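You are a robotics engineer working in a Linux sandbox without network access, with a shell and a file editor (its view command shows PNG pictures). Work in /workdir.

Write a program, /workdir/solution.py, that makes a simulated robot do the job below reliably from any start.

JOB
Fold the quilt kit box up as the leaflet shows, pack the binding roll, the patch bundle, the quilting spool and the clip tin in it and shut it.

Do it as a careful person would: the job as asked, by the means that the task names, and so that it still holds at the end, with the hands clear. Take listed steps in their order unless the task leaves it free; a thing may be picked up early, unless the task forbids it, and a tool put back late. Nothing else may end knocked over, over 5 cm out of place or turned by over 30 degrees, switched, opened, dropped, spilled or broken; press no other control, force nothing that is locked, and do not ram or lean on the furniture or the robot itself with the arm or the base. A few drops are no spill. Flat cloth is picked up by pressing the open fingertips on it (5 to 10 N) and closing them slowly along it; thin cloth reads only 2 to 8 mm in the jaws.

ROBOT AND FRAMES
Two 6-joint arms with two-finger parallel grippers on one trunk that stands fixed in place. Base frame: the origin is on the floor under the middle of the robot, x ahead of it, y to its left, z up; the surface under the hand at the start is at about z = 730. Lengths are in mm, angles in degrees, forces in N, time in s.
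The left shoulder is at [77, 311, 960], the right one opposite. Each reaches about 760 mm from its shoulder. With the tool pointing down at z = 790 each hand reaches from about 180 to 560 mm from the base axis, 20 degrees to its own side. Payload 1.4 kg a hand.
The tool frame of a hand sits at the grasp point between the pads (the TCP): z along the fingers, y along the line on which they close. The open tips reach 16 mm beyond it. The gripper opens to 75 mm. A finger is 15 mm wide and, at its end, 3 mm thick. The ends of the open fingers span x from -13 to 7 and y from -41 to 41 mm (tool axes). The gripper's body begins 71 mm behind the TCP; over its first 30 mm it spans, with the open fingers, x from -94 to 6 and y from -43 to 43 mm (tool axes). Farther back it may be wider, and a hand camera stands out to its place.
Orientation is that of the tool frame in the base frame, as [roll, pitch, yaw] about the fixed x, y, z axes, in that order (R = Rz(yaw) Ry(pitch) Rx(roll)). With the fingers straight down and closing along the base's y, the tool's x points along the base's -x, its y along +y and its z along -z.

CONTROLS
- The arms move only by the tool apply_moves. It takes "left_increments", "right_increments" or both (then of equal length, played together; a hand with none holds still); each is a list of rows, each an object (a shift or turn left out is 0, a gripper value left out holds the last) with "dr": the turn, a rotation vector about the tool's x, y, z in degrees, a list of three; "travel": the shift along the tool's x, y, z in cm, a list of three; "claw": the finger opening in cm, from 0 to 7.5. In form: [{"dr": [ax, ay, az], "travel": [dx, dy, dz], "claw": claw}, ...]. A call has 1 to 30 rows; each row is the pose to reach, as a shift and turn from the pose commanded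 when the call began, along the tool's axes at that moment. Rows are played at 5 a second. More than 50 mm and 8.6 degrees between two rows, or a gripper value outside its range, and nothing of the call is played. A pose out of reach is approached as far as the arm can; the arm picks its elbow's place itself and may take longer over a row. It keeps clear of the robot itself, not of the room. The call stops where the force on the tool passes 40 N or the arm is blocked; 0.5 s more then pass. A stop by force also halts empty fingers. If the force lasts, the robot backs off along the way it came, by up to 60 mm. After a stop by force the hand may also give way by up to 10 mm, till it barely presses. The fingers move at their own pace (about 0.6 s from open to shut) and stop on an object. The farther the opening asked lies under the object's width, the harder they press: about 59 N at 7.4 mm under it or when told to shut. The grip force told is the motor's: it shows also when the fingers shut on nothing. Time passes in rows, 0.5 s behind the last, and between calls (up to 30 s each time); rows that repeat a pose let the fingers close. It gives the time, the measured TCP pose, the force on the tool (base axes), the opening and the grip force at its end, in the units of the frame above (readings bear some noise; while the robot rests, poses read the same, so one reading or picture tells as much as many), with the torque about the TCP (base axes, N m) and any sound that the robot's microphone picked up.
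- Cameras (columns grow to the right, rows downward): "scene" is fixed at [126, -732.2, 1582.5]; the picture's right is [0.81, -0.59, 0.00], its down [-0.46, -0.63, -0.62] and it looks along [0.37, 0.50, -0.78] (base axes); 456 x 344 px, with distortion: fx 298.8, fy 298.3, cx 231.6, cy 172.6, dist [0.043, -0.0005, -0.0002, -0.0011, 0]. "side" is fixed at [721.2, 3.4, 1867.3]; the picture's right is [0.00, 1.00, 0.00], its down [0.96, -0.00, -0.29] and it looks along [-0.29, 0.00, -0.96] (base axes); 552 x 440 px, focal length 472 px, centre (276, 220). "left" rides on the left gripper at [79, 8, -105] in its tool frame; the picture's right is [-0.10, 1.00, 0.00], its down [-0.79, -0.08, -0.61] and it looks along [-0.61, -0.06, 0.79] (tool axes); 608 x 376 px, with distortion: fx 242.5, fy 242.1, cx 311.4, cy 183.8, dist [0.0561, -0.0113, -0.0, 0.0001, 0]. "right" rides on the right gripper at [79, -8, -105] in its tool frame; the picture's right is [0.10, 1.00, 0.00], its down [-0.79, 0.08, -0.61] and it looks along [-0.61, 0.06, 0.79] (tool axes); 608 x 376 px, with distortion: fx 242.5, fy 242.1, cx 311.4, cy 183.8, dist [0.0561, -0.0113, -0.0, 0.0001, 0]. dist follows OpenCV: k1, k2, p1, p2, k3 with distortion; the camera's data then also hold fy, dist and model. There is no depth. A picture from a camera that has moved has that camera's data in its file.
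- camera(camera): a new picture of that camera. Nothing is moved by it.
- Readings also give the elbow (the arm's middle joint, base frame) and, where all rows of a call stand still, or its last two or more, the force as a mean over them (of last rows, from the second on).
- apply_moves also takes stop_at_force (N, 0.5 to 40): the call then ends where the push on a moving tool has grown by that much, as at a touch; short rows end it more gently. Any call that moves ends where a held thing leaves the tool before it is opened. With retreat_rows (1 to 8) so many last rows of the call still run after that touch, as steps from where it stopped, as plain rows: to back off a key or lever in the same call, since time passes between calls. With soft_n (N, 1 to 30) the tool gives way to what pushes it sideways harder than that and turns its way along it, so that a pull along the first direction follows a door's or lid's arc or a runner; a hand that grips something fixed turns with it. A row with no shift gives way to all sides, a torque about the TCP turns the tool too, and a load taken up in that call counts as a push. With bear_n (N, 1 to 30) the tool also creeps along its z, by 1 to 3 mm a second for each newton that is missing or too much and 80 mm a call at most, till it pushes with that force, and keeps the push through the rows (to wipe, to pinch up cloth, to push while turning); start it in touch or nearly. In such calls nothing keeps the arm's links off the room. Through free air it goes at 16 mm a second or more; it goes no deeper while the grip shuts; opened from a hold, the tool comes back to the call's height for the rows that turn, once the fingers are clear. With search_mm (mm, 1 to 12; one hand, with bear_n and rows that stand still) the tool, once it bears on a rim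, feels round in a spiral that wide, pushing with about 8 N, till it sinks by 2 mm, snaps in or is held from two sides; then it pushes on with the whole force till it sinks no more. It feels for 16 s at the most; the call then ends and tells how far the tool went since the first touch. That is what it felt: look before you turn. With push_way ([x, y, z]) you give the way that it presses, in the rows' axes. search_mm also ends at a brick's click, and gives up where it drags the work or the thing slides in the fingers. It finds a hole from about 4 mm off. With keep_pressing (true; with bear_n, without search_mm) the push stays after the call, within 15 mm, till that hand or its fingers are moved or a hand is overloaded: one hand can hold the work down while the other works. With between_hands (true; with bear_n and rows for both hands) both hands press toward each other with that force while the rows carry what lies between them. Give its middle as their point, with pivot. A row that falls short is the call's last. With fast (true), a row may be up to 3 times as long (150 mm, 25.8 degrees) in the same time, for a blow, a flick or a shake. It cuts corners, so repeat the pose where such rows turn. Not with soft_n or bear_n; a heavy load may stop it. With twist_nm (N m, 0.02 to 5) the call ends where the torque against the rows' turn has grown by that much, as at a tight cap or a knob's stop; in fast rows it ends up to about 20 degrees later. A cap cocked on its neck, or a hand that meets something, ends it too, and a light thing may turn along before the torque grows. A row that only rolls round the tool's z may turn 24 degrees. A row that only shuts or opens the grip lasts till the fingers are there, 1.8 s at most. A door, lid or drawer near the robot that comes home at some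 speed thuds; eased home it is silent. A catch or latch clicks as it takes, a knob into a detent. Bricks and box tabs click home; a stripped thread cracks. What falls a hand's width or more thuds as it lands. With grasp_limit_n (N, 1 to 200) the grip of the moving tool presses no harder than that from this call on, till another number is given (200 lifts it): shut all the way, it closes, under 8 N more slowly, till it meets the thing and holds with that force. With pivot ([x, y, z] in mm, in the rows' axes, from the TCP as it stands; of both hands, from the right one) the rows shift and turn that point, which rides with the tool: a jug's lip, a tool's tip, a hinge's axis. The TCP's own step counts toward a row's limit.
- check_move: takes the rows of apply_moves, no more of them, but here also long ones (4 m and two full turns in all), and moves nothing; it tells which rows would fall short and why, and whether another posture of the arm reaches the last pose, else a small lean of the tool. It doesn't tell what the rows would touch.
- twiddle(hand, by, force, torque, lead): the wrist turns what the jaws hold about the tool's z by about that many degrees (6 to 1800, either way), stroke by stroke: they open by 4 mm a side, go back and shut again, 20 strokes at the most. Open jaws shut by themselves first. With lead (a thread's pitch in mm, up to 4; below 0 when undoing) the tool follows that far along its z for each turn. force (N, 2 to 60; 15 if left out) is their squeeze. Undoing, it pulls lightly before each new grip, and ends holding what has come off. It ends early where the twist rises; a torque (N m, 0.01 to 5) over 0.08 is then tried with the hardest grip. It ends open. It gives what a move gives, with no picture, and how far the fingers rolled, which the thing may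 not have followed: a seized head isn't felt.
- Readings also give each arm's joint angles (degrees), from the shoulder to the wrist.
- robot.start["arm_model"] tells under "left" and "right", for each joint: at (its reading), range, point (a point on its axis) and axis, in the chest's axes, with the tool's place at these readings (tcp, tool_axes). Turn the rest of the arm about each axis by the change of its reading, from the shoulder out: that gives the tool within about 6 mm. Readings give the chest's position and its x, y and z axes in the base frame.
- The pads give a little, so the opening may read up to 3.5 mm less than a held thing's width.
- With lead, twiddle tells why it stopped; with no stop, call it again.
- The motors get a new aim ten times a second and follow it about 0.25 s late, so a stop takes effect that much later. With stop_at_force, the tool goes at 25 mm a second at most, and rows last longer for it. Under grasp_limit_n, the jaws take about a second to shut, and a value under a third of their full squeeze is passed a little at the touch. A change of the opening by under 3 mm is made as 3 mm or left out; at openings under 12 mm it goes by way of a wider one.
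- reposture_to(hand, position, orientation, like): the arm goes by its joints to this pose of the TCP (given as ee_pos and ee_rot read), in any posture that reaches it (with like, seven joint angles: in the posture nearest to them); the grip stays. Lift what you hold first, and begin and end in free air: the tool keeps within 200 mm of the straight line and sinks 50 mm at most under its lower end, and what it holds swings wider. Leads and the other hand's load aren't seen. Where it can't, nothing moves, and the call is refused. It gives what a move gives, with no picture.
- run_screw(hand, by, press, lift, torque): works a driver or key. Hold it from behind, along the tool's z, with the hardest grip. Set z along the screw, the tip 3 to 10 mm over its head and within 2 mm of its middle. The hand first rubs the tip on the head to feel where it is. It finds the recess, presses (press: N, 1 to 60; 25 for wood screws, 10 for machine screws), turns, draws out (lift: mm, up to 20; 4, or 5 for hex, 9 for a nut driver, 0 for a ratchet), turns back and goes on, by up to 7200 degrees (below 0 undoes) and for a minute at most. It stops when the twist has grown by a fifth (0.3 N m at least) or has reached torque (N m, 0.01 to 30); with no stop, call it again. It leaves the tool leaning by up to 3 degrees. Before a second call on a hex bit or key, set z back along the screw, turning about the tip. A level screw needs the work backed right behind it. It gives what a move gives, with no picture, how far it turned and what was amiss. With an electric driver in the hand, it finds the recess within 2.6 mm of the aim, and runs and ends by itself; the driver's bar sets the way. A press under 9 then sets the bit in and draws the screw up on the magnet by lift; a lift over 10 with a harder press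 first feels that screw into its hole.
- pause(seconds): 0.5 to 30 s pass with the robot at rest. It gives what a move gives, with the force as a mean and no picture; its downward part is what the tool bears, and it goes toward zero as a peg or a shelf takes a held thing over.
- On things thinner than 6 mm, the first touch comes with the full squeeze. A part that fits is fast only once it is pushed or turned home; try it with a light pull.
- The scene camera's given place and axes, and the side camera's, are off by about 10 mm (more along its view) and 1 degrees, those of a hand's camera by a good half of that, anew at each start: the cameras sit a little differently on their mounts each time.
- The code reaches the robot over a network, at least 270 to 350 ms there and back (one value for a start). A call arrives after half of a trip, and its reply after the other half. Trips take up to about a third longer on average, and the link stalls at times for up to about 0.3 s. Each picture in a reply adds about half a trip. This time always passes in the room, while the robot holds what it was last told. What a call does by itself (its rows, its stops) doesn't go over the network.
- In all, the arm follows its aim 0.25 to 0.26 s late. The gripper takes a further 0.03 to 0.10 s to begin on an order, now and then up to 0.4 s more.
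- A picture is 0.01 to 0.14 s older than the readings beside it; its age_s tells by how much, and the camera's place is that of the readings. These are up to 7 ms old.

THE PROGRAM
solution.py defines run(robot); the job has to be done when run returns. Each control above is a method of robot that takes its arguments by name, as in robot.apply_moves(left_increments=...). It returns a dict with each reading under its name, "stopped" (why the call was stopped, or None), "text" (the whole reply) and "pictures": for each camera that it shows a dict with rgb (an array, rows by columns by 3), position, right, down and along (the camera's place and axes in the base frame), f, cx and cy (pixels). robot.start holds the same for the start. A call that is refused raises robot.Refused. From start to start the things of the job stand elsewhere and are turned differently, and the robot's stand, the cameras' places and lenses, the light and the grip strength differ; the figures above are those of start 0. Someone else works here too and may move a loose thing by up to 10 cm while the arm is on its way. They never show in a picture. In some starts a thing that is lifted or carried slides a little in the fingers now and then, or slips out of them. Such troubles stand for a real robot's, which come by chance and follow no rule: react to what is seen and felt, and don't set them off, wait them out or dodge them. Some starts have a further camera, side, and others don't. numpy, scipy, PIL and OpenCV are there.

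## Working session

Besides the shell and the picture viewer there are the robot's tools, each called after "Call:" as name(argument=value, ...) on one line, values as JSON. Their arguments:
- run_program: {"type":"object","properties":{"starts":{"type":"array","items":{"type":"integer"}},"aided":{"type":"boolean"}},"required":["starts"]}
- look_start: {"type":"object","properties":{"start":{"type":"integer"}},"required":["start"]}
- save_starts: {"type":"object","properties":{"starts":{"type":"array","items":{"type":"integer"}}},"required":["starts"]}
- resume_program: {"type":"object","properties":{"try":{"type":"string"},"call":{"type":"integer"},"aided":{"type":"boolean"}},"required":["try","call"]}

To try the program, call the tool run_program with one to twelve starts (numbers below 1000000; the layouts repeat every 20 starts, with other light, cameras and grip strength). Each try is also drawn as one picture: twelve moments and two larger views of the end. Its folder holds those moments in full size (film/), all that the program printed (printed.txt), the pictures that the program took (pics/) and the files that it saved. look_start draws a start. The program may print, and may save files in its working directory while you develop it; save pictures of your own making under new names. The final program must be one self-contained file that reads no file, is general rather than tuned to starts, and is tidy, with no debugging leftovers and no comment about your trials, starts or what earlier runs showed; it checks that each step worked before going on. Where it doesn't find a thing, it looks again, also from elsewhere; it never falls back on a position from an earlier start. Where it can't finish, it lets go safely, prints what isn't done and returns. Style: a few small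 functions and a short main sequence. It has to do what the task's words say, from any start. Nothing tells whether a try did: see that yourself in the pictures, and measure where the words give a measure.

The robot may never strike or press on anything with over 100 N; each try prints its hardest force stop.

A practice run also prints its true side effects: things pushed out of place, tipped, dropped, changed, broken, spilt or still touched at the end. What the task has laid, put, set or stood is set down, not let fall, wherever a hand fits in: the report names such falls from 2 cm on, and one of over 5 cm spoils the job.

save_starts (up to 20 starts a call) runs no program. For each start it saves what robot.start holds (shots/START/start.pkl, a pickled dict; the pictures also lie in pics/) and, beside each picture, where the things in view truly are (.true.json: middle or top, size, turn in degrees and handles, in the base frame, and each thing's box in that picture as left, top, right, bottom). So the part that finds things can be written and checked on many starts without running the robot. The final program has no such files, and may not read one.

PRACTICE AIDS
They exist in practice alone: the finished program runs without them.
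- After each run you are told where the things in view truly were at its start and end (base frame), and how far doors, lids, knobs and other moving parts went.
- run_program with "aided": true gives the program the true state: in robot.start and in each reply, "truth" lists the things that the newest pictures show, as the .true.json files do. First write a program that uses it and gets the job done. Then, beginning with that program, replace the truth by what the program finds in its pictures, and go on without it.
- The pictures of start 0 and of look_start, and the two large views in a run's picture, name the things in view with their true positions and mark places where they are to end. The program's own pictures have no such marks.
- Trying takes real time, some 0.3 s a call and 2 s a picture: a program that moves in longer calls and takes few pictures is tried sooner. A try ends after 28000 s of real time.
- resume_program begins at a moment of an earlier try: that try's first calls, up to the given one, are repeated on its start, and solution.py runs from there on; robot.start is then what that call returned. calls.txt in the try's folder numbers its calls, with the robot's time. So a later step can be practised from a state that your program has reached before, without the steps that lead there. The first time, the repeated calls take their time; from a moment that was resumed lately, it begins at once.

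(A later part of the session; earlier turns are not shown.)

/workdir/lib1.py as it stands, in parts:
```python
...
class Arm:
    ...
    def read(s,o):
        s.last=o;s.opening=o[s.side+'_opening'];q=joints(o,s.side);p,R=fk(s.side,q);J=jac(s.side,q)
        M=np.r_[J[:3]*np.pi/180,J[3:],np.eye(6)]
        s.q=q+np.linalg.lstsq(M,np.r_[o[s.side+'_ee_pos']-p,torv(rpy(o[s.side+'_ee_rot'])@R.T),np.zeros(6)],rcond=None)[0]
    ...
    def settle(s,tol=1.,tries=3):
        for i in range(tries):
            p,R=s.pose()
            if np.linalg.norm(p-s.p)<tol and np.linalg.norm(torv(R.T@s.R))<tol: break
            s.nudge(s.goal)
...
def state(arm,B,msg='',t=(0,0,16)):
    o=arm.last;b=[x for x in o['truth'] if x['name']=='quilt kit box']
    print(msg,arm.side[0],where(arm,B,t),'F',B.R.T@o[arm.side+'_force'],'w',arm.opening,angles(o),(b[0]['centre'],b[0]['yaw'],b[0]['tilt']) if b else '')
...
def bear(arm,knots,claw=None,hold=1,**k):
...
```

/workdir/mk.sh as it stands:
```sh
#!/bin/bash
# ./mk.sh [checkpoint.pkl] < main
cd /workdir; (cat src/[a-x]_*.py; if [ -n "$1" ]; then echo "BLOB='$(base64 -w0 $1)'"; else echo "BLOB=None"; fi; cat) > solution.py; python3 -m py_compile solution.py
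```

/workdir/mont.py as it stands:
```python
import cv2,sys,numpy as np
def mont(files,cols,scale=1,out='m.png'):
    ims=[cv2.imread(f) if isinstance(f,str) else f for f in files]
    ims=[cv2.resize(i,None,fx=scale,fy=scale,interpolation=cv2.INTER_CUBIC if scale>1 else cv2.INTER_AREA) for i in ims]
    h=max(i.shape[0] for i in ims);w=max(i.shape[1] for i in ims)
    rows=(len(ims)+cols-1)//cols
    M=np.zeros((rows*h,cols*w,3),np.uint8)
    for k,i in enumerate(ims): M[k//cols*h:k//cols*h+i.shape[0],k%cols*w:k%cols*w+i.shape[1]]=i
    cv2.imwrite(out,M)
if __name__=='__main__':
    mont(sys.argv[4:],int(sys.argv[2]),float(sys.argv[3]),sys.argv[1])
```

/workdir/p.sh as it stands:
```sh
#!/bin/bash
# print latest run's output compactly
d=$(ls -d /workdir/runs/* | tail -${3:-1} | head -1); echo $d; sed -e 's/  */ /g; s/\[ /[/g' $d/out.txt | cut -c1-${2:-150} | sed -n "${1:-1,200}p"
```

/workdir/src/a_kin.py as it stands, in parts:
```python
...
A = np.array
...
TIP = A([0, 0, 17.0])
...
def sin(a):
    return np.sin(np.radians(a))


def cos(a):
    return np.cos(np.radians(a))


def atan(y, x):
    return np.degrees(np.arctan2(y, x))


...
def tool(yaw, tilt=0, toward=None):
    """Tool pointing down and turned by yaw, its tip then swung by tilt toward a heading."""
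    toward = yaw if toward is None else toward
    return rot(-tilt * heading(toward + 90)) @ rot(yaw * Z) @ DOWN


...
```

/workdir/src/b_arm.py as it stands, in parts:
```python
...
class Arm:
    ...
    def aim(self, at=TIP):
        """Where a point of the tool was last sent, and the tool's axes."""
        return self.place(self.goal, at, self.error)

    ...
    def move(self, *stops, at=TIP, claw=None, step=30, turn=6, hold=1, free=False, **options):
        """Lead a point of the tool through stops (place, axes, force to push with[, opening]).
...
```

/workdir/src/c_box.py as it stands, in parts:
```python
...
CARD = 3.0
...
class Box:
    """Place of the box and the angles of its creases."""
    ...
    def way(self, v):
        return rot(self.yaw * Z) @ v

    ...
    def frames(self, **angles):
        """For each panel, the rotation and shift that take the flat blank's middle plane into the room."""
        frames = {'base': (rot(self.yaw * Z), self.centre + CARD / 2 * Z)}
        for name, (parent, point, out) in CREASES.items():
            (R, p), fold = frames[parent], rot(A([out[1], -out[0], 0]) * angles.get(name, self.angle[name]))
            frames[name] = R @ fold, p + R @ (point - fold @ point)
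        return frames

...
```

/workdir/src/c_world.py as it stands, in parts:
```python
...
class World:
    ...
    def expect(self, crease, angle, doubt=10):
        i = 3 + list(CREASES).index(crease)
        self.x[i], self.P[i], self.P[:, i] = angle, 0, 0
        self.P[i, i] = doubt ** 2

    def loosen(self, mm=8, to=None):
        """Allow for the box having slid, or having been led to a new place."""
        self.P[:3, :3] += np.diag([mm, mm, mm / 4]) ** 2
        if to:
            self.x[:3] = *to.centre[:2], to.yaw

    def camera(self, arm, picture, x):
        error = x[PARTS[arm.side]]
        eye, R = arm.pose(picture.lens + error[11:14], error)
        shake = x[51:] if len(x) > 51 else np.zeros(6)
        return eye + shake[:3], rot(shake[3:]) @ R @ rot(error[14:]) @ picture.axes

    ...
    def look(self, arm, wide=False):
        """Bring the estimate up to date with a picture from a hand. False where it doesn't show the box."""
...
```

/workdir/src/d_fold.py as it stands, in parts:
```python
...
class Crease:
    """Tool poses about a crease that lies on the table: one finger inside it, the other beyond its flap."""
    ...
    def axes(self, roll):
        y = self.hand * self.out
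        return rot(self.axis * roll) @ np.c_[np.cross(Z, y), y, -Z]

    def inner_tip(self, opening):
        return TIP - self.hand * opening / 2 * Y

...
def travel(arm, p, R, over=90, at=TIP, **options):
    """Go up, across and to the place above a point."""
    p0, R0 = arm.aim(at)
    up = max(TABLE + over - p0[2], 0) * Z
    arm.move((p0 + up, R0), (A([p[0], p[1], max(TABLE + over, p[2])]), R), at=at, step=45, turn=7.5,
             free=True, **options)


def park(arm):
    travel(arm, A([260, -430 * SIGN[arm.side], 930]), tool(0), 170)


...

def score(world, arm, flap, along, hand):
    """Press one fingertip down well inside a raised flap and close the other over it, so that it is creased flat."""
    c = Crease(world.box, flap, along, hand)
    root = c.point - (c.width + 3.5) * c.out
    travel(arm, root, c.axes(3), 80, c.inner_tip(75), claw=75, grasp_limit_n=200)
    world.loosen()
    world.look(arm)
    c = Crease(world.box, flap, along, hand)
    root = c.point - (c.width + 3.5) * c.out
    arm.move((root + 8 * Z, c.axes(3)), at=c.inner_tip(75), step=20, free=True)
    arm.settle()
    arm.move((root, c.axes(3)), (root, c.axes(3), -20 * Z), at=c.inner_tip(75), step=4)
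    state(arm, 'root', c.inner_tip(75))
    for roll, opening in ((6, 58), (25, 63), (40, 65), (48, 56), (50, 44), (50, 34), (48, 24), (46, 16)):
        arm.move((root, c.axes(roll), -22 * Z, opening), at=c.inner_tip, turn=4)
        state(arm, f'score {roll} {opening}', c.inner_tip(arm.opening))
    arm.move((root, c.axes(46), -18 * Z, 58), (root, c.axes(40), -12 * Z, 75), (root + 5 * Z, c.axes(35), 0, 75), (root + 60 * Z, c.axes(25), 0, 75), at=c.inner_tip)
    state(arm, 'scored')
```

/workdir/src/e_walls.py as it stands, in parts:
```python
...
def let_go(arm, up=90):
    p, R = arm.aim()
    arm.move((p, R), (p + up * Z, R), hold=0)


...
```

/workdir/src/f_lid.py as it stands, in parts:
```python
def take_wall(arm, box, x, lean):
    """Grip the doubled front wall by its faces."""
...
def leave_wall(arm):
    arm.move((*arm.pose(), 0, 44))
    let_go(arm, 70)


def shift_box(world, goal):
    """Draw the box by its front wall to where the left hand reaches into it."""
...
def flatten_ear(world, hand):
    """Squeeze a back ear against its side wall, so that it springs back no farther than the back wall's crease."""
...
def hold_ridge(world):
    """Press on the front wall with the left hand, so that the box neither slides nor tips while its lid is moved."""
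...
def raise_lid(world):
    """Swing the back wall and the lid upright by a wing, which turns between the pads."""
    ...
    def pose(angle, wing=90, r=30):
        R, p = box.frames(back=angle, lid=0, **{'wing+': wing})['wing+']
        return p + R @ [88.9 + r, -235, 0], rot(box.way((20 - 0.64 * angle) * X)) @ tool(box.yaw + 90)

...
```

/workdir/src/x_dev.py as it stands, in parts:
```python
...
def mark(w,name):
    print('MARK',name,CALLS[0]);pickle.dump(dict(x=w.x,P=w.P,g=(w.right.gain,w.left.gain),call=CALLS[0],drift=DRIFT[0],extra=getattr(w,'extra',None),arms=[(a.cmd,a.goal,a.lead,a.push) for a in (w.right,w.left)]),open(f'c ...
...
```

Call:
resume_program(try="069_start16", call=456, aided=true)

```text
start 16: the program ran to its end; ended at 989 s after 68 calls; force stops 0; side effects: none; picture: runs/071_start16/film.png
truly, at the start (base frame, mm): quilt kit box middle [431.0, -170.0, 731.0], turned 176.0 degrees; binding roll middle [299.0, 189.0, 753.0], turned -90.0 degrees; quilt kit box inside top [431.0, -172.0, 733.0], turned 176.0 degrees; patch bundle middle [423.0, 125.0, 749.0], turned -86.0 degrees; quilting spool middle [326.0, 117.0, 755.0], turned -90.0 degrees; clip tin middle [401.0, 195.0, 747.0], turned -93.0 degrees; quilt kit box right front ear middle [321.0, -52.0, 731.0], turned to -0.0 degrees (shut 90.0, open 0.0); quilt kit box right side middle [313.0, -161.0, 731.0], turned to 0.0 degrees (shut 90.0, open 0.0); parts board middle [361.0, 157.0, 734.0], turned -90.0 degrees; quilt kit box front wall middle [439.0, -61.0, 731.0], turned to -0.0 degrees (shut 90.0, open 0.0); quilt kit box right back ear middle [305.0, -270.0, 731.0], turned to 0.0 degrees (shut 90.0, open 0.0); quilt kit box wall top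 middle [441.0, -33.0, 731.0], turned to -0.0 degrees (shut 90.0, open 0.0); quilt kit box inner wall middle [444.0, -5.0, 731.0], turned to -0.0 degrees (shut 90.0, open 0.0); quilt kit box back wall middle [423.0, -279.0, 731.0], turned to -0.0 degrees (shut 90.0, open 0.0); quilt kit box right lid wing middle [307.0, -378.0, 731.0], turned to 0.0 degrees (shut 90.0, open 0.0); quilt kit box left front ear middle [558.0, -69.0, 731.0], turned to -0.0 degrees (shut 90.0, open 0.0)
truly, at the end (base frame, mm): quilt kit box middle [379.0, -155.0, 731.0], turned 178.0 degrees; binding roll middle [299.0, 189.0, 753.0], turned -90.0 degrees; quilt kit box inside top [378.0, -157.0, 733.0], turned 178.0 degrees; patch bundle middle [423.0, 125.0, 749.0], turned -86.0 degrees; quilting spool middle [326.0, 117.0, 755.0], turned -90.0 degrees; clip tin middle [401.0, 195.0, 747.0], turned -93.0 degrees; quilt kit box wall top middle [382.0, -74.0, 782.0], turned to 89.1 degrees (shut 90.0, open 0.0); quilt kit box front wall middle [382.0, -71.0, 757.0], turned to 89.4 degrees (shut 90.0, open 0.0); quilt kit box inner wall middle [382.0, -78.0, 757.0], turned to 90.1 degrees (shut 90.0, open 0.0); quilt kit box lid flap middle [367.0, -417.0, 847.0], turned to 80.0 degrees (shut 90.0, open 0.0); parts board middle [361.0, 157.0, 734.0], turned -90.0 degrees; quilt kit box right lid wing middle [274.0, -344.0, 809.0], turned to 68.5 degrees (shut 90.0, open 0.0); quilt kit box lid middle [370.0, -353.0, 791.0], turned to -0.7 degrees (shut 90.0, open 0.0); quilt kit box left lid wing middle [463.0, -351.0, 810.0], turned to 79.6 degrees (shut 90.0, open 0.0); quilt kit box right side middle [285.0, -151.0, 757.0], turned to 90.6 degrees (shut 90.0, open 0.0); quilt kit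 box left side middle [471.0, -159.0, 757.0], turned to 91.5 degrees (shut 90.0, open 0.0)
truly, parts that move: quilt kit box right front ear turns from 90 (shut) to 0 (open) degrees: -0 at the start, -0 to -0 on the way, -0 at the end; quilt kit box right side turns from 90 (shut) to 0 (open) degrees: 0 at the start, 0 to 90.7 on the way, 90.6 at the end; quilt kit box front wall turns from 90 (shut) to 0 (open) degrees: -0 at the start, -0 to 90.5 on the way, 89.4 at the end; quilt kit box right back ear turns from 90 (shut) to 0 (open) degrees: 0 at the start, 0 to 171.5 on the way, 94.9 at the end; quilt kit box wall top turns from 90 (shut) to 0 (open) degrees: -0 at the start, -0 to 90.3 on the way, 89.1 at the end; quilt kit box inner wall turns from 90 (shut) to 0 (open) degrees: -0 at the start, -0 to 91.2 on the way, 90.1 at the end; quilt kit box back wall turns from 90 (shut) to 0 (open) degrees: -0 at the start, -0 to 66 on the way, 28 at the end; quilt kit box right lid wing turns from 90 (shut) to 0 (open) degrees: 0 at the start, 0 to 68.5 on the way, 68.5 at the end
```

```bash
cd /workdir && ./p.sh 1,90 230
```

```text
/workdir/runs/071_start16
463 wall r [-1.1 80.2 21.5] F [0. 1. -0.] w 9.0 g 38 front=90 top=90 inner=90 tuck=80 side-=89 back ear-=70 wing-=68 side+=89 back ear+=66 wing+=79 d [-0.6 0.8 -0. ] 
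! 464 right ['right hand out of reach, approached as far as the arm can: row 6 (row 6: the arm would meet the other arm; short by 8.0 mm and 0.0 degrees)']
464 shifted r [3.1 61.6 22.6] F [-7. -6. 1.] w 9.0 g 38 d [3. -19.8 -1.3] 
468 look r 118 0 [378.4 -154. -1.3] moved [3.4 -19. -1.3] d [-0.5 0.2 0. ] tuck=76(80) back ear-=60(70) back ear+=58(66)
MARK shifted 468
473 wall l [-59.6 80.3 23. ] F [-6. 8. 1.] w 9.0 g 37 d [-0.5 -0.8 0. ] 
480 ear r [-103.3 -87.5 24. ] F [-2. -2. 0.] w 48.0 g 0 back ear-=103 d [-0.5 0.2 0. ] 
481 ear r [-102.1 -70.4 23.9] F [-4. -3. 2.] w 42.1 g 0 back ear-=128 d [-0.5 0.2 0. ] 
482 ear r [-94.8 -60.9 24.5] F [2. -2. 0.] w 30.0 g 0 back ear-=142 d [-0.5 0.2 0. ] 
483 ear r [-93.1 -57.5 23.1] F [6. -1. -4.] w 18.3 g 0 back ear-=159 d [0.5 0.2 0.5] 
484 ear r [-91.3 -57.2 23.2] F [6. -1. -4.] w 8.6 g 0 back ear-=172 d [1.5 0.2 0.5] 
485 ear r [-91.3 -57.2 23.2] F [5. 1. -3.] w 8.6 g 1 d [1.5 0.2 0.5] 
486 ear r [-98.8 -63.6 23.7] F [-6. 0. 2.] w 39.8 g 0 back ear-=138 d [1.5 0.2 0.5] 
487 ear r [-98.8 -111.2 80.1] F [-1. 2. -3.] w 39.8 g 0 back ear-=95 d [1.5 0.2 0.5] 
493 ear r [100.5 -87.7 23.4] F [-3. -2. -1.] w 48.0 g 0 back ear+=97 d [1.5 0.2 0.5] 
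494 ear r [100.3 -69.9 25.7] F [-7. -2. 2.] w 42.1 g 0 back ear+=120 d [1.5 0.2 0.5] 
495 ear r [100.2 -60.4 27.1] F [-6. -2. 3.] w 30.0 g 0 back ear+=141 d [1.5 0.2 0.5] 
496 ear r [97. -57.1 27.7] F [-8. -2. 3.] w 18.3 g 1 side+=91 back ear+=156 d [1.5 0.2 0.5] 
497 ear r [96. -55.8 28.3] F [-7. -2. 4.] w 8.6 g 0 back ear+=172 d [0.5 0.2 0. ] 
498 ear r [96. -55.8 28.3] F [-8. -1. 2.] w 8.6 g 0 d [0.5 0.2 0. ] 
499 ear r [100.7 -63.5 23.1] F [8. 1. -1.] w 39.8 g 0 back ear+=134 d [0.5 0.2 0. ] 
500 ear r [102.7 -110.8 79.6] F [-0. 1. -3.] w 39.8 g 0 back ear+=95 d [0.5 0.2 0. ] 
MARK ears 500
506 wing r [92. -238.4 30.4] F [6. -2. -1.] w 2.3 g 35 wing+=90 d [0.5 0.2 0. ] 
507 lid 10 r [91.3 -233. 51.4] F [8. -2. -3.] w 2.7 g 14 back=6 d [0.5 0.2 0. ] 1
508 lid 20 r [91.1 -221.3 78.4] F [9. -2. -3.] w 2.7 g 15 back=14 lid=4 d [0.5 0.2 0. ] 1
509 lid 30 r [89.8 -204.6 101.8] F [1. -2. -6.] w 2.7 g 14 back=23 lid=6 d [0.5 -0.8 0. ] 1
510 lid 40 r [90.2 -186.4 120. ] F [1. -2. -6.] w 2.7 g 14 back=32 d [0.5 0.2 0. ] 1
511 lid 50 r [89.4 -159.5 139.8] F [-8. -4. -3.] w 2.7 g 15 back=46 d [0.5 0.2 0. ] 1
512 lid 60 r [89.9 -136. 150.4] F [-7. -6. -2.] w 2.7 g 14 back=55 d [0.5 0.2 0. ] 1
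513 lid 70 r [90.4 -109.5 157. ] F [-8. -8. -2.] w 2.7 g 15 back=66 d [0.5 0.2 0. ] 1
514 lid 80 r [90.7 -82. 157.8] F [-8. -8. 0.] w 2.7 g 14 d [1.5 0.2 0. ] 1
REACH right [466.1 -210.1 882.3] [30. 58. 54. 88.6 121.9 -53.9] -1.731031784104033
515 lid 90 r [91.3 -52.8 151.8] F [-8. -9. -1.] w 2.7 g 14 d [1.5 1.2 0.5] 
516 lid 70 r [87.2 -107.8 152.9] F [8. 5. 2.] w 2.7 g 14 lid=10 d [-0.5 -0.8 -1.1] 
517 lid 50 r [87.1 -159.3 137.9] F [8. 3. 1.] w 2.7 g 15 back=46 d [-0.5 -0.8 -1.1] 
519 off r [90. -113.1 168.5] F [-8. -3. -2.] w 33.5 g 0 back=28 lid=-1 wing+=80 d [-0.5 -0.8 -1.1] 
MARK lidup 519
524 look r 90 3 [378.2 -155.1 -2.5] moved [-0.3 -1.1 -1.2] d [-0.2 1.3 0.1] lid=-6(-1) tuck=76(80) back ear-=90(95) back ear+=88(95)
MARK lidup2 524
```

```bash
cd /workdir && cat >> src/f_lid.py <<'EOF'


def shut_lid(world):
    """Push the lid over from behind, and down."""
    arm, box, at = world.right, world.box, TIP + 2 * Y
    R = tool(box.yaw, 35, box.yaw + 90)

    def spot(angle, back=88):
        Q, p = box.frames(back=min(angle, back), lid=max(angle - back, 0))['lid']
        a = max(angle, 72)
        return p + Q @ [10, -293, -CARD / 2] + box.way([0, 28 * cos(a), -28 * sin(a)])

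    start = box.angle['back'] + box.angle['lid']
    travel(arm, spot(start) - box.way(18 * Y), R, 190, claw=0, grasp_limit_n=30)
    arm.move((spot(start) - box.way(18 * Y), R), at=at, free=True)
    for angle in [*np.arange(start, 130, 12), 135, 142, 149, 155, 160, 165, 170, 175, 180]:
        arm.bear(spot(angle), R, at=at, most=3 if angle < 130 else 9, hold=0)
        state(arm, f'shut {angle:.0f}', at)
        if angle in (149, 165, 180): world.robot.camera(camera='left')
EOF
./mk.sh runs/071_start16/ck_lidup2.pkl <<'EOF'
def main(w):
    R,L=w.right,w.left
    hold_ridge(w);mark(w,'ridge')
    shut_lid(w);mark(w,'down')
    p,Q=L.aim();L.move((p,Q),(p+A([0,20,25]),Q),(p+A([0,120,90]),Q));state(L,'left off')
    p,Q=R.pose();R.move((p,Q,-16*Z),hold=3);state(R,'pressed');mark(w,'pressed')
    let_go(R,60);state(R,'up')
    travel(R,w.box(-30,-60,200),tool(0),claw=75);w.expect('back',88);w.expect('lid',85);w.loosen();w.look(R);state(R,'end')
EOF
```

```text
(no output)
```

Call:
resume_program(try="071_start16", call=524, aided=true)

```text
start 16: the program ran to its end; ended at 1036 s after 33 calls; force stops 2, the hardest at 42 N; side effects: kit box flap is still touched; picture: runs/072_start16/film.png
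truly, at the start (base frame, mm): quilt kit box middle [431.0, -170.0, 731.0], turned 176.0 degrees; binding roll middle [299.0, 189.0, 753.0], turned -90.0 degrees; quilt kit box inside top [431.0, -172.0, 733.0], turned 176.0 degrees; patch bundle middle [423.0, 125.0, 749.0], turned -86.0 degrees; quilting spool middle [326.0, 117.0, 755.0], turned -90.0 degrees; clip tin middle [401.0, 195.0, 747.0], turned -93.0 degrees; quilt kit box right front ear middle [321.0, -52.0, 731.0], turned to -0.0 degrees (shut 90.0, open 0.0); quilt kit box right side middle [313.0, -161.0, 731.0], turned to 0.0 degrees (shut 90.0, open 0.0); parts board middle [361.0, 157.0, 734.0], turned -90.0 degrees; quilt kit box front wall middle [439.0, -61.0, 731.0], turned to -0.0 degrees (shut 90.0, open 0.0); quilt kit box right back ear middle [305.0, -270.0, 731.0], turned to 0.0 degrees (shut 90.0, open 0.0); quilt kit box wall top middle [441.0, -33.0, 731.0], turned to -0.0 degrees (shut 90.0, open 0.0); quilt kit box inner wall middle [444.0, -5.0, 731.0], turned to -0.0 degrees (shut 90.0, open 0.0); quilt kit box back wall middle [423.0, -279.0, 731.0], turned to -0.0 degrees (shut 90.0, open 0.0); quilt kit box right lid wing middle [307.0, -378.0, 731.0], turned to 0.0 degrees (shut 90.0, open 0.0); quilt kit box left front ear middle [558.0, -69.0, 731.0], turned to -0.0 degrees (shut 90.0, open 0.0)
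truly, at the end (base frame, mm): quilt kit box middle [385.0, -14.0, 731.0], turned 173.0 degrees; binding roll middle [299.0, 189.0, 753.0], turned -90.0 degrees; quilt kit box inside top [385.0, -16.0, 733.0], turned 173.0 degrees; patch bundle middle [423.0, 125.0, 749.0], turned -86.0 degrees; quilting spool middle [326.0, 117.0, 755.0], turned -90.0 degrees; clip tin middle [401.0, 195.0, 747.0], turned -93.0 degrees; quilt kit box lid flap middle [363.0, -204.0, 911.0], turned to 78.9 degrees (shut 90.0, open 0.0); quilt kit box lid middle [366.0, -177.0, 831.0], turned to 18.1 degrees (shut 90.0, open 0.0); quilt kit box right lid wing middle [271.0, -153.0, 843.0], turned to 65.4 degrees (shut 90.0, open 0.0); quilt kit box left lid wing middle [461.0, -174.0, 843.0], turned to 75.4 degrees (shut 90.0, open 0.0); quilt kit box wall top middle [394.0, 67.0, 782.0], turned to 90.0 degrees (shut 90.0, open 0.0); quilt kit box inner wall middle [394.0, 63.0, 757.0], turned to 89.2 degrees (shut 90.0, open 0.0); quilt kit box front wall middle [395.0, 70.0, 757.0], turned to 89.4 degrees (shut 90.0, open 0.0); quilt kit box right front ear middle [331.0, 74.0, 756.0], turned to 89.6 degrees (shut 90.0, open 0.0); quilt kit box back wall middle [373.0, -117.0, 748.0], turned to 39.8 degrees (shut 90.0, open 0.0); quilt kit box right side middle [292.0, -3.0, 757.0], turned to 90.6 degrees (shut 90.0, open 0.0)
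truly, parts that move: quilt kit box right front ear turns from 90 (shut) to 0 (open) degrees: -0 at the start, -0 to 91 on the way, 89.6 at the end; quilt kit box right side turns from 90 (shut) to 0 (open) degrees: 0 at the start, 0 to 90.7 on the way, 90.6 at the end; quilt kit box front wall turns from 90 (shut) to 0 (open) degrees: -0 at the start, -0 to 90.6 on the way, 89.4 at the end; quilt kit box right back ear turns from 90 (shut) to 0 (open) degrees: 0 at the start, 0 to 171.5 on the way, 95 at the end; quilt kit box wall top turns from 90 (shut) to 0 (open) degrees: -0 at the start, -0 to 90.3 on the way, 90 at the end; quilt kit box inner wall turns from 90 (shut) to 0 (open) degrees: -0 at the start, -0 to 91.2 on the way, 89.2 at the end; quilt kit box back wall turns from 90 (shut) to 0 (open) degrees: -0 at the start, -0 to 91.3 on the way, 39.8 at the end; quilt kit box right lid wing turns from 90 (shut) to 0 (open) degrees: 0 at the start, 0 to 68.5 on the way, 65.4 at the end
```

```bash
cd /workdir && ./p.sh 1,90 230; d=$(ls -d runs/* | tail -1); ls $d/pics; python3 mont.py m.png 2 1.1 $(ls $d/pics/*.png | tail -4)
```

```text
/workdir/runs/072_start16
slant 35
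526 look l 13 0 [374.6 -154.9 -2.6] moved [-3.5 0.2 -0.1] d [3.3 1.1 0.2] lid=-6(-1) tuck=76(80) back ear-=90(95)
526 look l 12 0 [373.9 -154.9 -2.6] moved [-4.3 0.2 -0.2] d [4.1 1.1 0.2] lid=-6(-1) tuck=76(80) back ear-=90(95)
529 hold l [-17.6 77.9 52.9] F [0. 6. 19.] w 0.0 g 38 front=90 top=89 inner=90 tuck=80 side-=91 front ear-=90 back ear-=95 wing-=68 side+=92 back ear+=95 wing+=80 d [-0.2 1.3 0.1] 
MARK ridge 529
REACH right [376. -438.7 920. ] [-34.7 43. 63.7 92.7 61.5 -38.9] -5.76606183395775
532 shut 25 r [1.5 -265.6 55.3] F [7. -5. -3.] w 0.0 g 44 d [-0.2 1.3 0.1] 
533 shut 37 r [15.6 -247.6 102.3] F [7. -5. 0.] w 0.0 g 44 d [-0.2 1.3 0.1] 
534 shut 49 r [10.7 -214.6 131.1] F [7. -3. -1.] w 0.0 g 43 d [-0.2 1.3 0.1] 
535 shut 61 r [10.6 -178.1 157.2] F [7. -5. 1.] w 0.0 g 43 lid=3 d [-0.2 1.3 0.1] 
536 shut 73 r [10. -140.5 172.5] F [6. -4. 1.] w 0.0 g 43 d [-0.2 1.3 0.1] 
537 shut 85 r [10.3 -102.8 180.1] F [8. -3. 1.] w 0.0 g 44 lid=6 d [-0.2 1.3 0.1] 
538 shut 97 r [9.1 -71.7 182.6] F [7. -2. 1.] w 0.0 g 43 d [-0.2 1.3 0.1] 
539 shut 109 r [8.1 -46. 175.7] F [8. -2. -0.] w 0.0 g 44 lid=16 d [-0.2 1.3 0.1] 
540 shut 121 r [9.5 -21.2 166.3] F [2. -1. 2.] w 0.0 g 43 lid=28 d [-0.2 1.3 0.1] 
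541 shut 135 r [9.6 3.6 150.7] F [1. -4. 5.] w 0.0 g 44 lid=40 d [-0.2 1.3 0.1] 
542 shut 142 r [9.8 5. 150.4] F [3. -13. 14.] w 0.0 g 44 d [-0.2 1.3 0.1] 
543 shut 149 r [9.9 12.7 153.7] F [0. -17. 24.] w 0.0 g 44 d [-0.2 1.3 0.1] 3
545 shut 155 r [9.8 48.7 166.2] F [-1. -11. 25.] w 0.0 g 44 side+=89 wing+=75 d [-0.2 4.3 0. ] 16
546 shut 160 r [9.4 63.5 168.9] F [-1. -8. 28.] w 0.0 g 43 wing-=67 d [-0.2 7.3 0.2] 21
547 shut 165 r [7.7 67. 165.8] F [-3. -8. 31.] w 0.0 g 43 tuck=83 d [0.8 7.3 0.2] 22
549 shut 170 r [7.6 68.9 166.6] F [-4. -12. 37.] w 0.0 g 43 d [0.8 8.3 0.5] 23
! 550 right ['stopped in row 1 (right hand): the force on the tool passed its limit at 42 N (the readings are from after the stop); the commanded pose is now the me']
550 shut 175 r [11. 71.5 170. ] F [1. -1. 3.] w 0.0 g 0 tuck=87 d [1.8 8.3 0.7] 24
! 551 right ['stopped in row 5 (right hand): the force on the tool passed its limit at 41 N (the readings are from after the stop); the commanded pose is now the me']
551 shut 180 r [12.2 87.8 170.3] F [1. 2. 4.] w 0.0 g 0 back=91 tuck=103 d [1.8 12.3 0.7] 31
MARK down 552
553 left off l [8.5 215.3 200.2] F [7. -1. 1.] w 0.0 g 37 back=85 lid=31 tuck=64 d [11.8 108.3 -1. ] 
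554 pressed r [5.5 49.5 105.1] F [1. -1. 3.] w 0.0 g 0 d [11.8 110.3 -1. ] 
MARK pressed 554
555 up r [20.5 76.6 214.2] F [1. -0. -3.] w 0.0 g 0 back=68 lid=26 tuck=66 d [13.8 148.3 -0.6] 
557 look r 87 0 [379.3 -121.9 -6.7] moved [1.1 33.2 -4.2] d [4.7 109.1 0.1] back=84(40) lid=97(18) tuck=76(79) back ear-=87(95) back ear+=87(95)
557 end r [-27.7 -102.7 195.5] F [7. 2. 1.] w 74.9 g 0 back=40 lid=18 tuck=79 d [4.7 109.1 0.1] 
584_right.json
584_right.png
586_left.json
586_left.png
604_left.json
604_left.png
609_left.json
609_left.png
613_left.json
613_left.png
618_right.json
618_right.png
```

View /workdir/m.png

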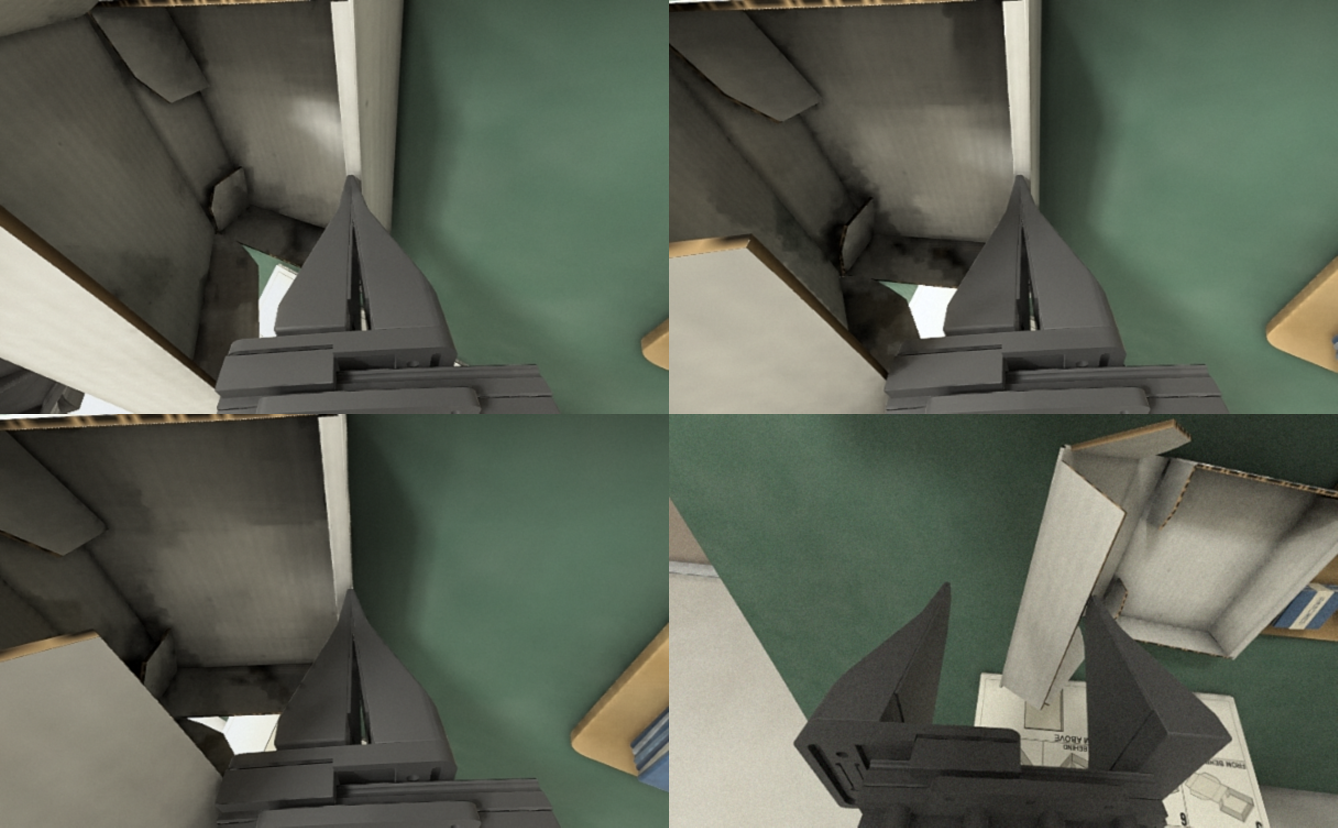

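```bash
cd /workdir && python3 - <<'EOF'
s=open('src/d_fold.py').read()
a=s.index('def score')
s=s[:a]+'''def score(world, arm, flap, along, hand, most):
    """Press one fingertip down well inside a raised flap and lead the other over it, so that it is creased flat."""
    c = Crease(world.box, flap, along, hand)
    inside, r = c.width + 3.5, 0.72 * c.width
    travel(arm, c.point - inside * c.out, c.axes(3), 80, c.inner_tip(75), claw=75, grasp_limit_n=200)
    world.loosen()
    world.look(arm)
    c = Crease(world.box, flap, along, hand)
    root = c.point - inside * c.out

    def stop(out, up, force=22):
        return root, c.axes(atan(up, inside + out)), -force * Z, np.hypot(up, inside + out)

    arm.move((root + 8 * Z, c.axes(3)), at=c.inner_tip(75), step=20, free=True)
    arm.settle()
    arm.move((root, c.axes(3)), (root, c.axes(3), -20 * Z), at=c.inner_tip(75), step=4)
    state(arm, 'root', c.inner_tip(75))
    arm.move(stop(4, 6), stop(3, r / 2), stop(3, r), at=c.inner_tip, turn=4)
    for a in (105, 125, 140, 155, most):
        arm.move(stop(r * cos(a), r * sin(a)), at=c.inner_tip, turn=4)
        state(arm, f'score {a}', c.inner_tip(arm.opening))
    arm.move(*[stop(r * cos(a), r * sin(a), 18) for a in (150, 120, 90, 75)], at=c.inner_tip, hold=0)
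    arm.move((root + 5 * Z, c.axes(25), 0, 75), (root + 65 * Z, c.axes(15), 0, 75), at=c.inner_tip)
    state(arm, 'scored')
    world.expect(flap, 0.6 * (most - 13), 6)
'''
open('src/d_fold.py','w').write(s)
EOF
./mk.sh runs/069_start16/ck_flaps.pkl <<'EOF'
def main(w):
    R,L=w.right,w.left
    park(L)
    score(w,R,'wing-',0,-1,172);score(w,R,'wing+',0,1,172);score(w,R,'tuck',20,-1,180);mark(w,'scored')
    shift_box(w,Box([375,-135],0))
    travel(R,w.box(-60,-120,190),tool(0),claw=75);w.look(R);mark(w,'shifted')
    take_wall(L,w.box,-60,15);L.move((*L.aim(),-8*Z))
    flatten_ear(w,-1);flatten_ear(w,1);mark(w,'ears')
    raise_lid(w);mark(w,'lidup')
    leave_wall(L);travel(L,w.box(0,200,130),tool(-30),claw=75)
    travel(R,w.box(-60,-200,260),tool(-20),claw=75);w.loosen();w.look(R);mark(w,'lidup2')
EOF
```

```text
(no output)
```

Call:
resume_program(try="069_start16", call=456, aided=true)

```text
start 16: the program ran to its end; ended at 1079 s after 109 calls; force stops 0; side effects: none; picture: runs/073_start16/film.png
truly, at the start (base frame, mm): quilt kit box middle [431.0, -170.0, 731.0], turned 176.0 degrees; binding roll middle [299.0, 189.0, 753.0], turned -90.0 degrees; quilt kit box inside top [431.0, -172.0, 733.0], turned 176.0 degrees; patch bundle middle [423.0, 125.0, 749.0], turned -86.0 degrees; quilting spool middle [326.0, 117.0, 755.0], turned -90.0 degrees; clip tin middle [401.0, 195.0, 747.0], turned -93.0 degrees; quilt kit box right front ear middle [321.0, -52.0, 731.0], turned to -0.0 degrees (shut 90.0, open 0.0); quilt kit box right side middle [313.0, -161.0, 731.0], turned to 0.0 degrees (shut 90.0, open 0.0); parts board middle [361.0, 157.0, 734.0], turned -90.0 degrees; quilt kit box front wall middle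 [439.0, -61.0, 731.0], turned to -0.0 degrees (shut 90.0, open 0.0); quilt kit box right back ear middle [305.0, -270.0, 731.0], turned to 0.0 degrees (shut 90.0, open 0.0); quilt kit box wall top middle [441.0, -33.0, 731.0], turned to -0.0 degrees (shut 90.0, open 0.0); quilt kit box inner wall middle [444.0, -5.0, 731.0], turned to -0.0 degrees (shut 90.0, open 0.0); quilt kit box back wall middle [423.0, -279.0, 731.0], turned to -0.0 degrees (shut 90.0, open 0.0); quilt kit box right lid wing middle [307.0, -378.0, 731.0], turned to 0.0 degrees (shut 90.0, open 0.0); quilt kit box left front ear middle [558.0, -69.0, 731.0], turned to -0.0 degrees (shut 90.0, open 0.0)
truly, at the end (base frame, mm): quilt kit box middle [378.0, -132.0, 732.0], turned 179.0 degrees; binding roll middle [299.0, 189.0, 753.0], turned -90.0 degrees; quilt kit box inside top [378.0, -134.0, 733.0], turned 179.0 degrees; patch bundle middle [423.0, 125.0, 749.0], turned -86.0 degrees; quilting spool middle [326.0, 117.0, 755.0], turned -90.0 degrees; clip tin middle [401.0, 195.0, 747.0], turned -93.0 degrees; quilt kit box wall top middle [379.0, -51.0, 782.0], turned to 88.0 degrees (shut 90.0, open 0.0); quilt kit box front wall middle [379.0, -48.0, 757.0], turned to 89.4 degrees (shut 90.0, open 0.0); quilt kit box inner wall middle [379.0, -55.0, 757.0], turned to 91.2 degrees (shut 90.0, open 0.0); parts board middle [361.0, 157.0, 734.0], turned -90.0 degrees; quilt kit box lid flap middle [373.0, -387.0, 831.0], turned to 97.1 degrees (shut 90.0, open 0.0); quilt kit box right lid wing middle [285.0, -324.0, 792.0], turned to 88.9 degrees (shut 90.0, open 0.0); quilt kit box lid middle [374.0, -334.0, 774.0], turned to 32.1 degrees (shut 90.0, open 0.0); quilt kit box right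 side middle [284.0, -131.0, 757.0], turned to 90.7 degrees (shut 90.0, open 0.0); quilt kit box left side middle [471.0, -134.0, 757.0], turned to 89.1 degrees (shut 90.0, open 0.0); quilt kit box left lid wing middle [463.0, -328.0, 792.0], turned to 89.8 degrees (shut 90.0, open 0.0)
truly, parts that move: quilt kit box right front ear turns from 90 (shut) to 0 (open) degrees: -0 at the start, -0 to -0 on the way, -0 at the end; quilt kit box right side turns from 90 (shut) to 0 (open) degrees: 0 at the start, 0 to 90.7 on the way, 90.7 at the end; quilt kit box front wall turns from 90 (shut) to 0 (open) degrees: -0 at the start, -0 to 90.5 on the way, 89.4 at the end; quilt kit box right back ear turns from 90 (shut) to 0 (open) degrees: 0 at the start, 0 to 172 on the way, 95.7 at the end; quilt kit box wall top turns from 90 (shut) to 0 (open) degrees: -0 at the start, -0 to 90.8 on the way, 88 at the end; quilt kit box inner wall turns from 90 (shut) to 0 (open) degrees: -0 at the start, -0 to 91.7 on the way, 91.2 at the end; quilt kit box back wall turns from 90 (shut) to 0 (open) degrees: -0 at the start, -3 to 10 on the way, -0 at the end; quilt kit box right lid wing turns from 90 (shut) to 0 (open) degrees: 0 at the start, 0 to 163.6 on the way, 88.9 at the end
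```

```bash
cd /workdir; ./p.sh 1,90 170 | grep -v ' ear r'
```

```text
/workdir/runs/073_start16
459 look r 28 0 [381.8 -211.7 -3.2] moved [1.2 -3.2 -0.2] d [-1.8 0.9 0.2] tuck=76(80) back ear-=61(70) back ear+=59(66)
464 root r [-42.9 -230.6 2.3] F [1. 0. 22.] w 74.9 g 0 front=89 top=90 inner=89 tuck=80 side-=89 back ear-=70 wing-=68 side+=89 back ear+=66 wing+=79 d [-1.8 0.9 0.2] 
466 score 105 r [-48.9 -235.1 4.2] F [-6. 0. 21.] w 47.6 g 0 tuck=67 wing-=109 d [-2.8 0.9 0.2] 
467 score 125 r [-50.4 -235.2 4.6] F [-6. 1. 21.] w 38.2 g 0 tuck=56 wing-=121 d [-2.8 0.9 0.2] 
468 score 140 r [-52.2 -234.6 4.6] F [-7. 0. 21.] w 28.9 g 0 wing-=133 d [-2.8 0.9 0.2] 
469 score 155 r [-53.3 -235.5 4.5] F [5. -2. 16.] w 23.0 g 0 tuck=63 wing-=143 d [-2.8 0.9 0.2] 
470 score 172 r [-53.5 -235.9 3.6] F [5. -3. 17.] w 16.8 g 1 wing-=164 d [-2.8 0.9 0.2] 
472 scored r [-77.1 -230.9 78.5] F [5. -1. -0.] w 74.9 g 0 wing-=89 d [-2.8 1.9 0.2] 
474 look r 11 4 [380.4 -213.5 -3.1] moved [-1.4 -1.8 0.1] d [-1.4 3.7 0.1] tuck=76(63) back ear-=61(70) back ear+=59(66)
474 look r 12 3 [380.2 -213.7 -3.1] moved [-1.6 -2. 0.2] d [-1.2 3.9 0. ] tuck=76(63) back ear-=61(70) back ear+=59(66)
479 root r [42.9 -231.9 2.8] F [1. -0. 21.] w 74.9 g 0 d [-2.8 1.9 0.2] 
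481 score 105 r [42.6 -232. 3.2] F [-1. -1. 26.] w 47.2 g 0 wing+=112 d [-1.8 1.9 0.2] 
482 score 125 r [43.7 -233. 3.2] F [-1. -0. 25.] w 37.1 g 0 tuck=62 wing+=126 d [-1.8 1.9 0.2] 
483 score 140 r [44.9 -232.9 3.5] F [-1. 0. 24.] w 29.2 g 0 wing+=136 d [-1.8 1.9 0.2] 
484 score 155 r [48.6 -232. 4.7] F [0. 0. 13.] w 22.2 g 0 tuck=63 wing+=149 d [-1.8 1.9 0.2] 
485 score 172 r [49.1 -230.9 3.2] F [-4. -0. 21.] w 15.2 g 0 wing+=169 d [-1.8 1.9 0.2] 
487 scored r [83.5 -232.7 79.7] F [-1. -0. -2.] w 74.9 g 0 wing+=93 d [-2.8 1.9 -0.3] 
489 look r 35 22 [377.3 -220.8 -3.1] moved [-4.5 -9.1 0.2] d [1.7 11. -0.4] tuck=76(63) back ear-=61(70) wing-=93(89) back ear+=59(66)
489 look r 36 22 [377.2 -220.8 -3.1] moved [-4.6 -9.1 0.2] d [1.8 11.1 -0.4] tuck=76(63) back ear-=61(70) back ear+=59(66)
494 root r [-18.5 -242.6 2.6] F [-1. -1. 20.] w 74.9 g 0 d [-2.8 1.9 -0.3] 
496 score 105 r [-18. -244.3 4.2] F [2. -1. 22.] w 50.7 g 0 tuck=111 d [-2.8 0.9 -0.3] 
497 score 125 r [-17.5 -245.8 4.6] F [3. -0. 22.] w 41.0 g 0 tuck=124 d [-2.8 0.9 -0.3] 
498 score 140 r [-17.5 -246.7 4.7] F [-1. -3. 22.] w 30.8 g 0 tuck=138 d [-2.8 0.9 -0.3] 
499 score 155 r [-18.6 -249. 4.7] F [2. -0. 15.] w 23.8 g 0 tuck=150 d [-2.8 0.9 -0.3] 
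500 score 180 r [-19. -248.9 5.5] F [-2. 4. 23.] w 17.6 g 0 tuck=172 d [-2.8 0.9 -0.3] 
502 scored r [-17.4 -280. 78.5] F [-1. 1. -2.] w 74.9 g 0 tuck=97 d [-2.8 0.9 -0.3] 
MARK scored 502
508 wall r [-1.2 82. 21.6] F [3. 2. -0.] w 9.0 g 38 d [-2.8 1.9 -0.3] 
509 shifted r [-1.1 80.1 22.2] F [-8. -6. 1.] w 9.0 g 38 d [-1. -0.8 -0.6] 
513 look r 112 0 [373.8 -136.5 -0.5] moved [-1.2 -1.5 -0.5] d [0.1 0.7 -0.1] tuck=92(97) back ear-=60(70) wing-=82(89) back ear+=58(66)
MARK shifted 513
519 wall l [-59.3 80.5 22.4] F [-2. 2. 4.] w 9.0 g 36 inner=91 d [0.1 -0.3 0.4] 
MARK ears 541
547 wing r [95.3 -237.4 30.8] F [4. -2. -0.] w 2.3 g 22 wing+=91 d [1.1 4.7 1. ] 
548 lid 10 r [92.1 -233.8 49. ] F [8. -2. -5.] w 2.3 g 21 back=2 lid=4 d [0.1 3.7 0.4] 1
549 lid 20 r [89.6 -223.4 76. ] F [4. -3. -6.] w 2.7 g 22 back=7 lid=11 d [0.1 2.7 -0.1] 2
550 lid 30 r [88.6 -208.2 96.3] F [1. -3. -8.] w 2.7 g 23 back=8 lid=20 d [0.1 2.7 -0.2] 2
551 lid 40 r [88.6 -186.8 114.6] F [-1. -3. -8.] w 2.7 g 23 lid=33 d [0.1 2.7 -0.2] 3
552 lid 50 r [87.3 -163.5 132.6] F [-8. -6. -6.] w 2.3 g 22 lid=45 wing+=90 d [0.1 1.7 -0.3] 4
553 lid 60 r [89.6 -139.9 141.2] F [-9. -8. -7.] w 2.7 g 23 lid=55 back ear+=69 d [1.1 2.7 -0.1] 5
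554 lid 70 r [92.3 -116. 146.4] F [-9. -11. -7.] w 2.3 g 22 lid=65 d [3.1 2.7 0.8] 7
555 lid 80 r [95. -92.4 149.3] F [-7. -13. -6.] w 2.3 g 22 lid=74 side+=89 d [4.1 3.7 1.5] 8
REACH right [462.2 -191.5 882.3] [32.4 60. 50.2 91.3 121.3 -52.3] -4.34348126828543
556 lid 90 r [102.5 -63.8 140.6] F [-10. -16. -5.] w 2.7 g 23 lid=85 wing+=86 d [8.1 7.7 3.8] 8
557 lid 70 r [91.3 -105.1 143.4] F [8. 4. -3.] w 2.3 g 22 lid=74 back ear+=71 wing+=89 d [4.1 -0.3 0.3] 6
558 lid 50 r [91. -145.7 129.9] F [7. 5. -2.] w 2.3 g 22 back=6 lid=62 back ear+=67 d [3.1 -1.3 -0.3] 3
560 off r [89.2 -107.7 167. ] F [-8. -2. -2.] w 34.3 g 0 back=-3 lid=33 d [5.1 -0.3 0.4] 1
MARK lidup 560
565 look r 135 0 [377.7 -132.3 -1.4] moved [3.9 4.1 -0.9] d [-0.7 1.6 0.1] back=4(-0) lid=28(32) tuck=92(97) back ear-=89(96) wing-=82(89) back ear+=88(67)
MARK lidup2 565
```

```bash
cd /workdir && ./p.sh 1,90 170 | grep ' ear r'; python3 mont.py m.png 2 0.55 runs/073_start16/v474.jpg runs/073_start16/v489.jpg
```

```text
524 ear r [-105.6 -86.4 23.8] F [-4. -3. 3.] w 48.0 g 0 back ear-=106 d [0.1 -0.3 0.4] 
525 ear r [-103.6 -70.1 23.8] F [-5. -3. 3.] w 41.7 g 0 back ear-=130 d [0.1 -0.3 0.4] 
526 ear r [-98.1 -58.9 24.1] F [-1. -4. 1.] w 30.4 g 0 back ear-=146 d [0.1 -0.3 0.4] 
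527 ear r [-92.9 -56.4 23.8] F [5. -1. -2.] w 17.6 g 0 back ear-=158 d [0.1 -0.3 0.4] 
528 ear r [-91.9 -56. 22.9] F [6. -1. -3.] w 8.2 g 1 back ear-=172 d [1.1 0.7 0.4] 
529 ear r [-91.9 -56. 22.9] F [6. -0. -3.] w 8.2 g 0 d [1.1 0.7 0.4] 
530 ear r [-102.2 -63.5 23.3] F [-5. -0. 2.] w 40.2 g 0 back ear-=141 d [1.1 0.7 0.4] 
531 ear r [-100.8 -109.8 79.9] F [0. 2. -3.] w 40.2 g 0 back ear-=96 d [1.1 0.7 0.4] 
534 ear r [96.8 -93.8 22.3] F [-6. -3. 2.] w 48.0 g 0 back ear+=90 d [1.1 0.7 0.9] 
535 ear r [100.8 -89.1 23.5] F [-7. -6. 3.] w 42.1 g 0 back ear+=94 d [4.1 2.7 2.2] 
536 ear r [102.3 -85.8 24.6] F [-8. -8. 2.] w 30.0 g 1 side+=92 back ear+=98 d [5.1 4.7 3.3] 
537 ear r [101.5 -84.8 25.4] F [-7. -8. 2.] w 18.3 g 0 d [4.1 5.7 3.3] 
538 ear r [100. -84.7 25.9] F [-7. -7. 3.] w 9.4 g 0 d [4.1 6.7 3.3] 
539 ear r [100. -84.7 26. ] F [-8. -7. 3.] w 9.4 g 1 d [4.1 6.7 3.3] 
540 ear r [104.1 -69.2 20.6] F [8. 2. -2.] w 40.2 g 0 back ear+=117 d [4.1 6.7 3.3] 
541 ear r [99.7 -110. 78.8] F [-1. 2. -2.] w 40.2 g 0 back ear+=67 d [3.1 5.7 2.7] 
```

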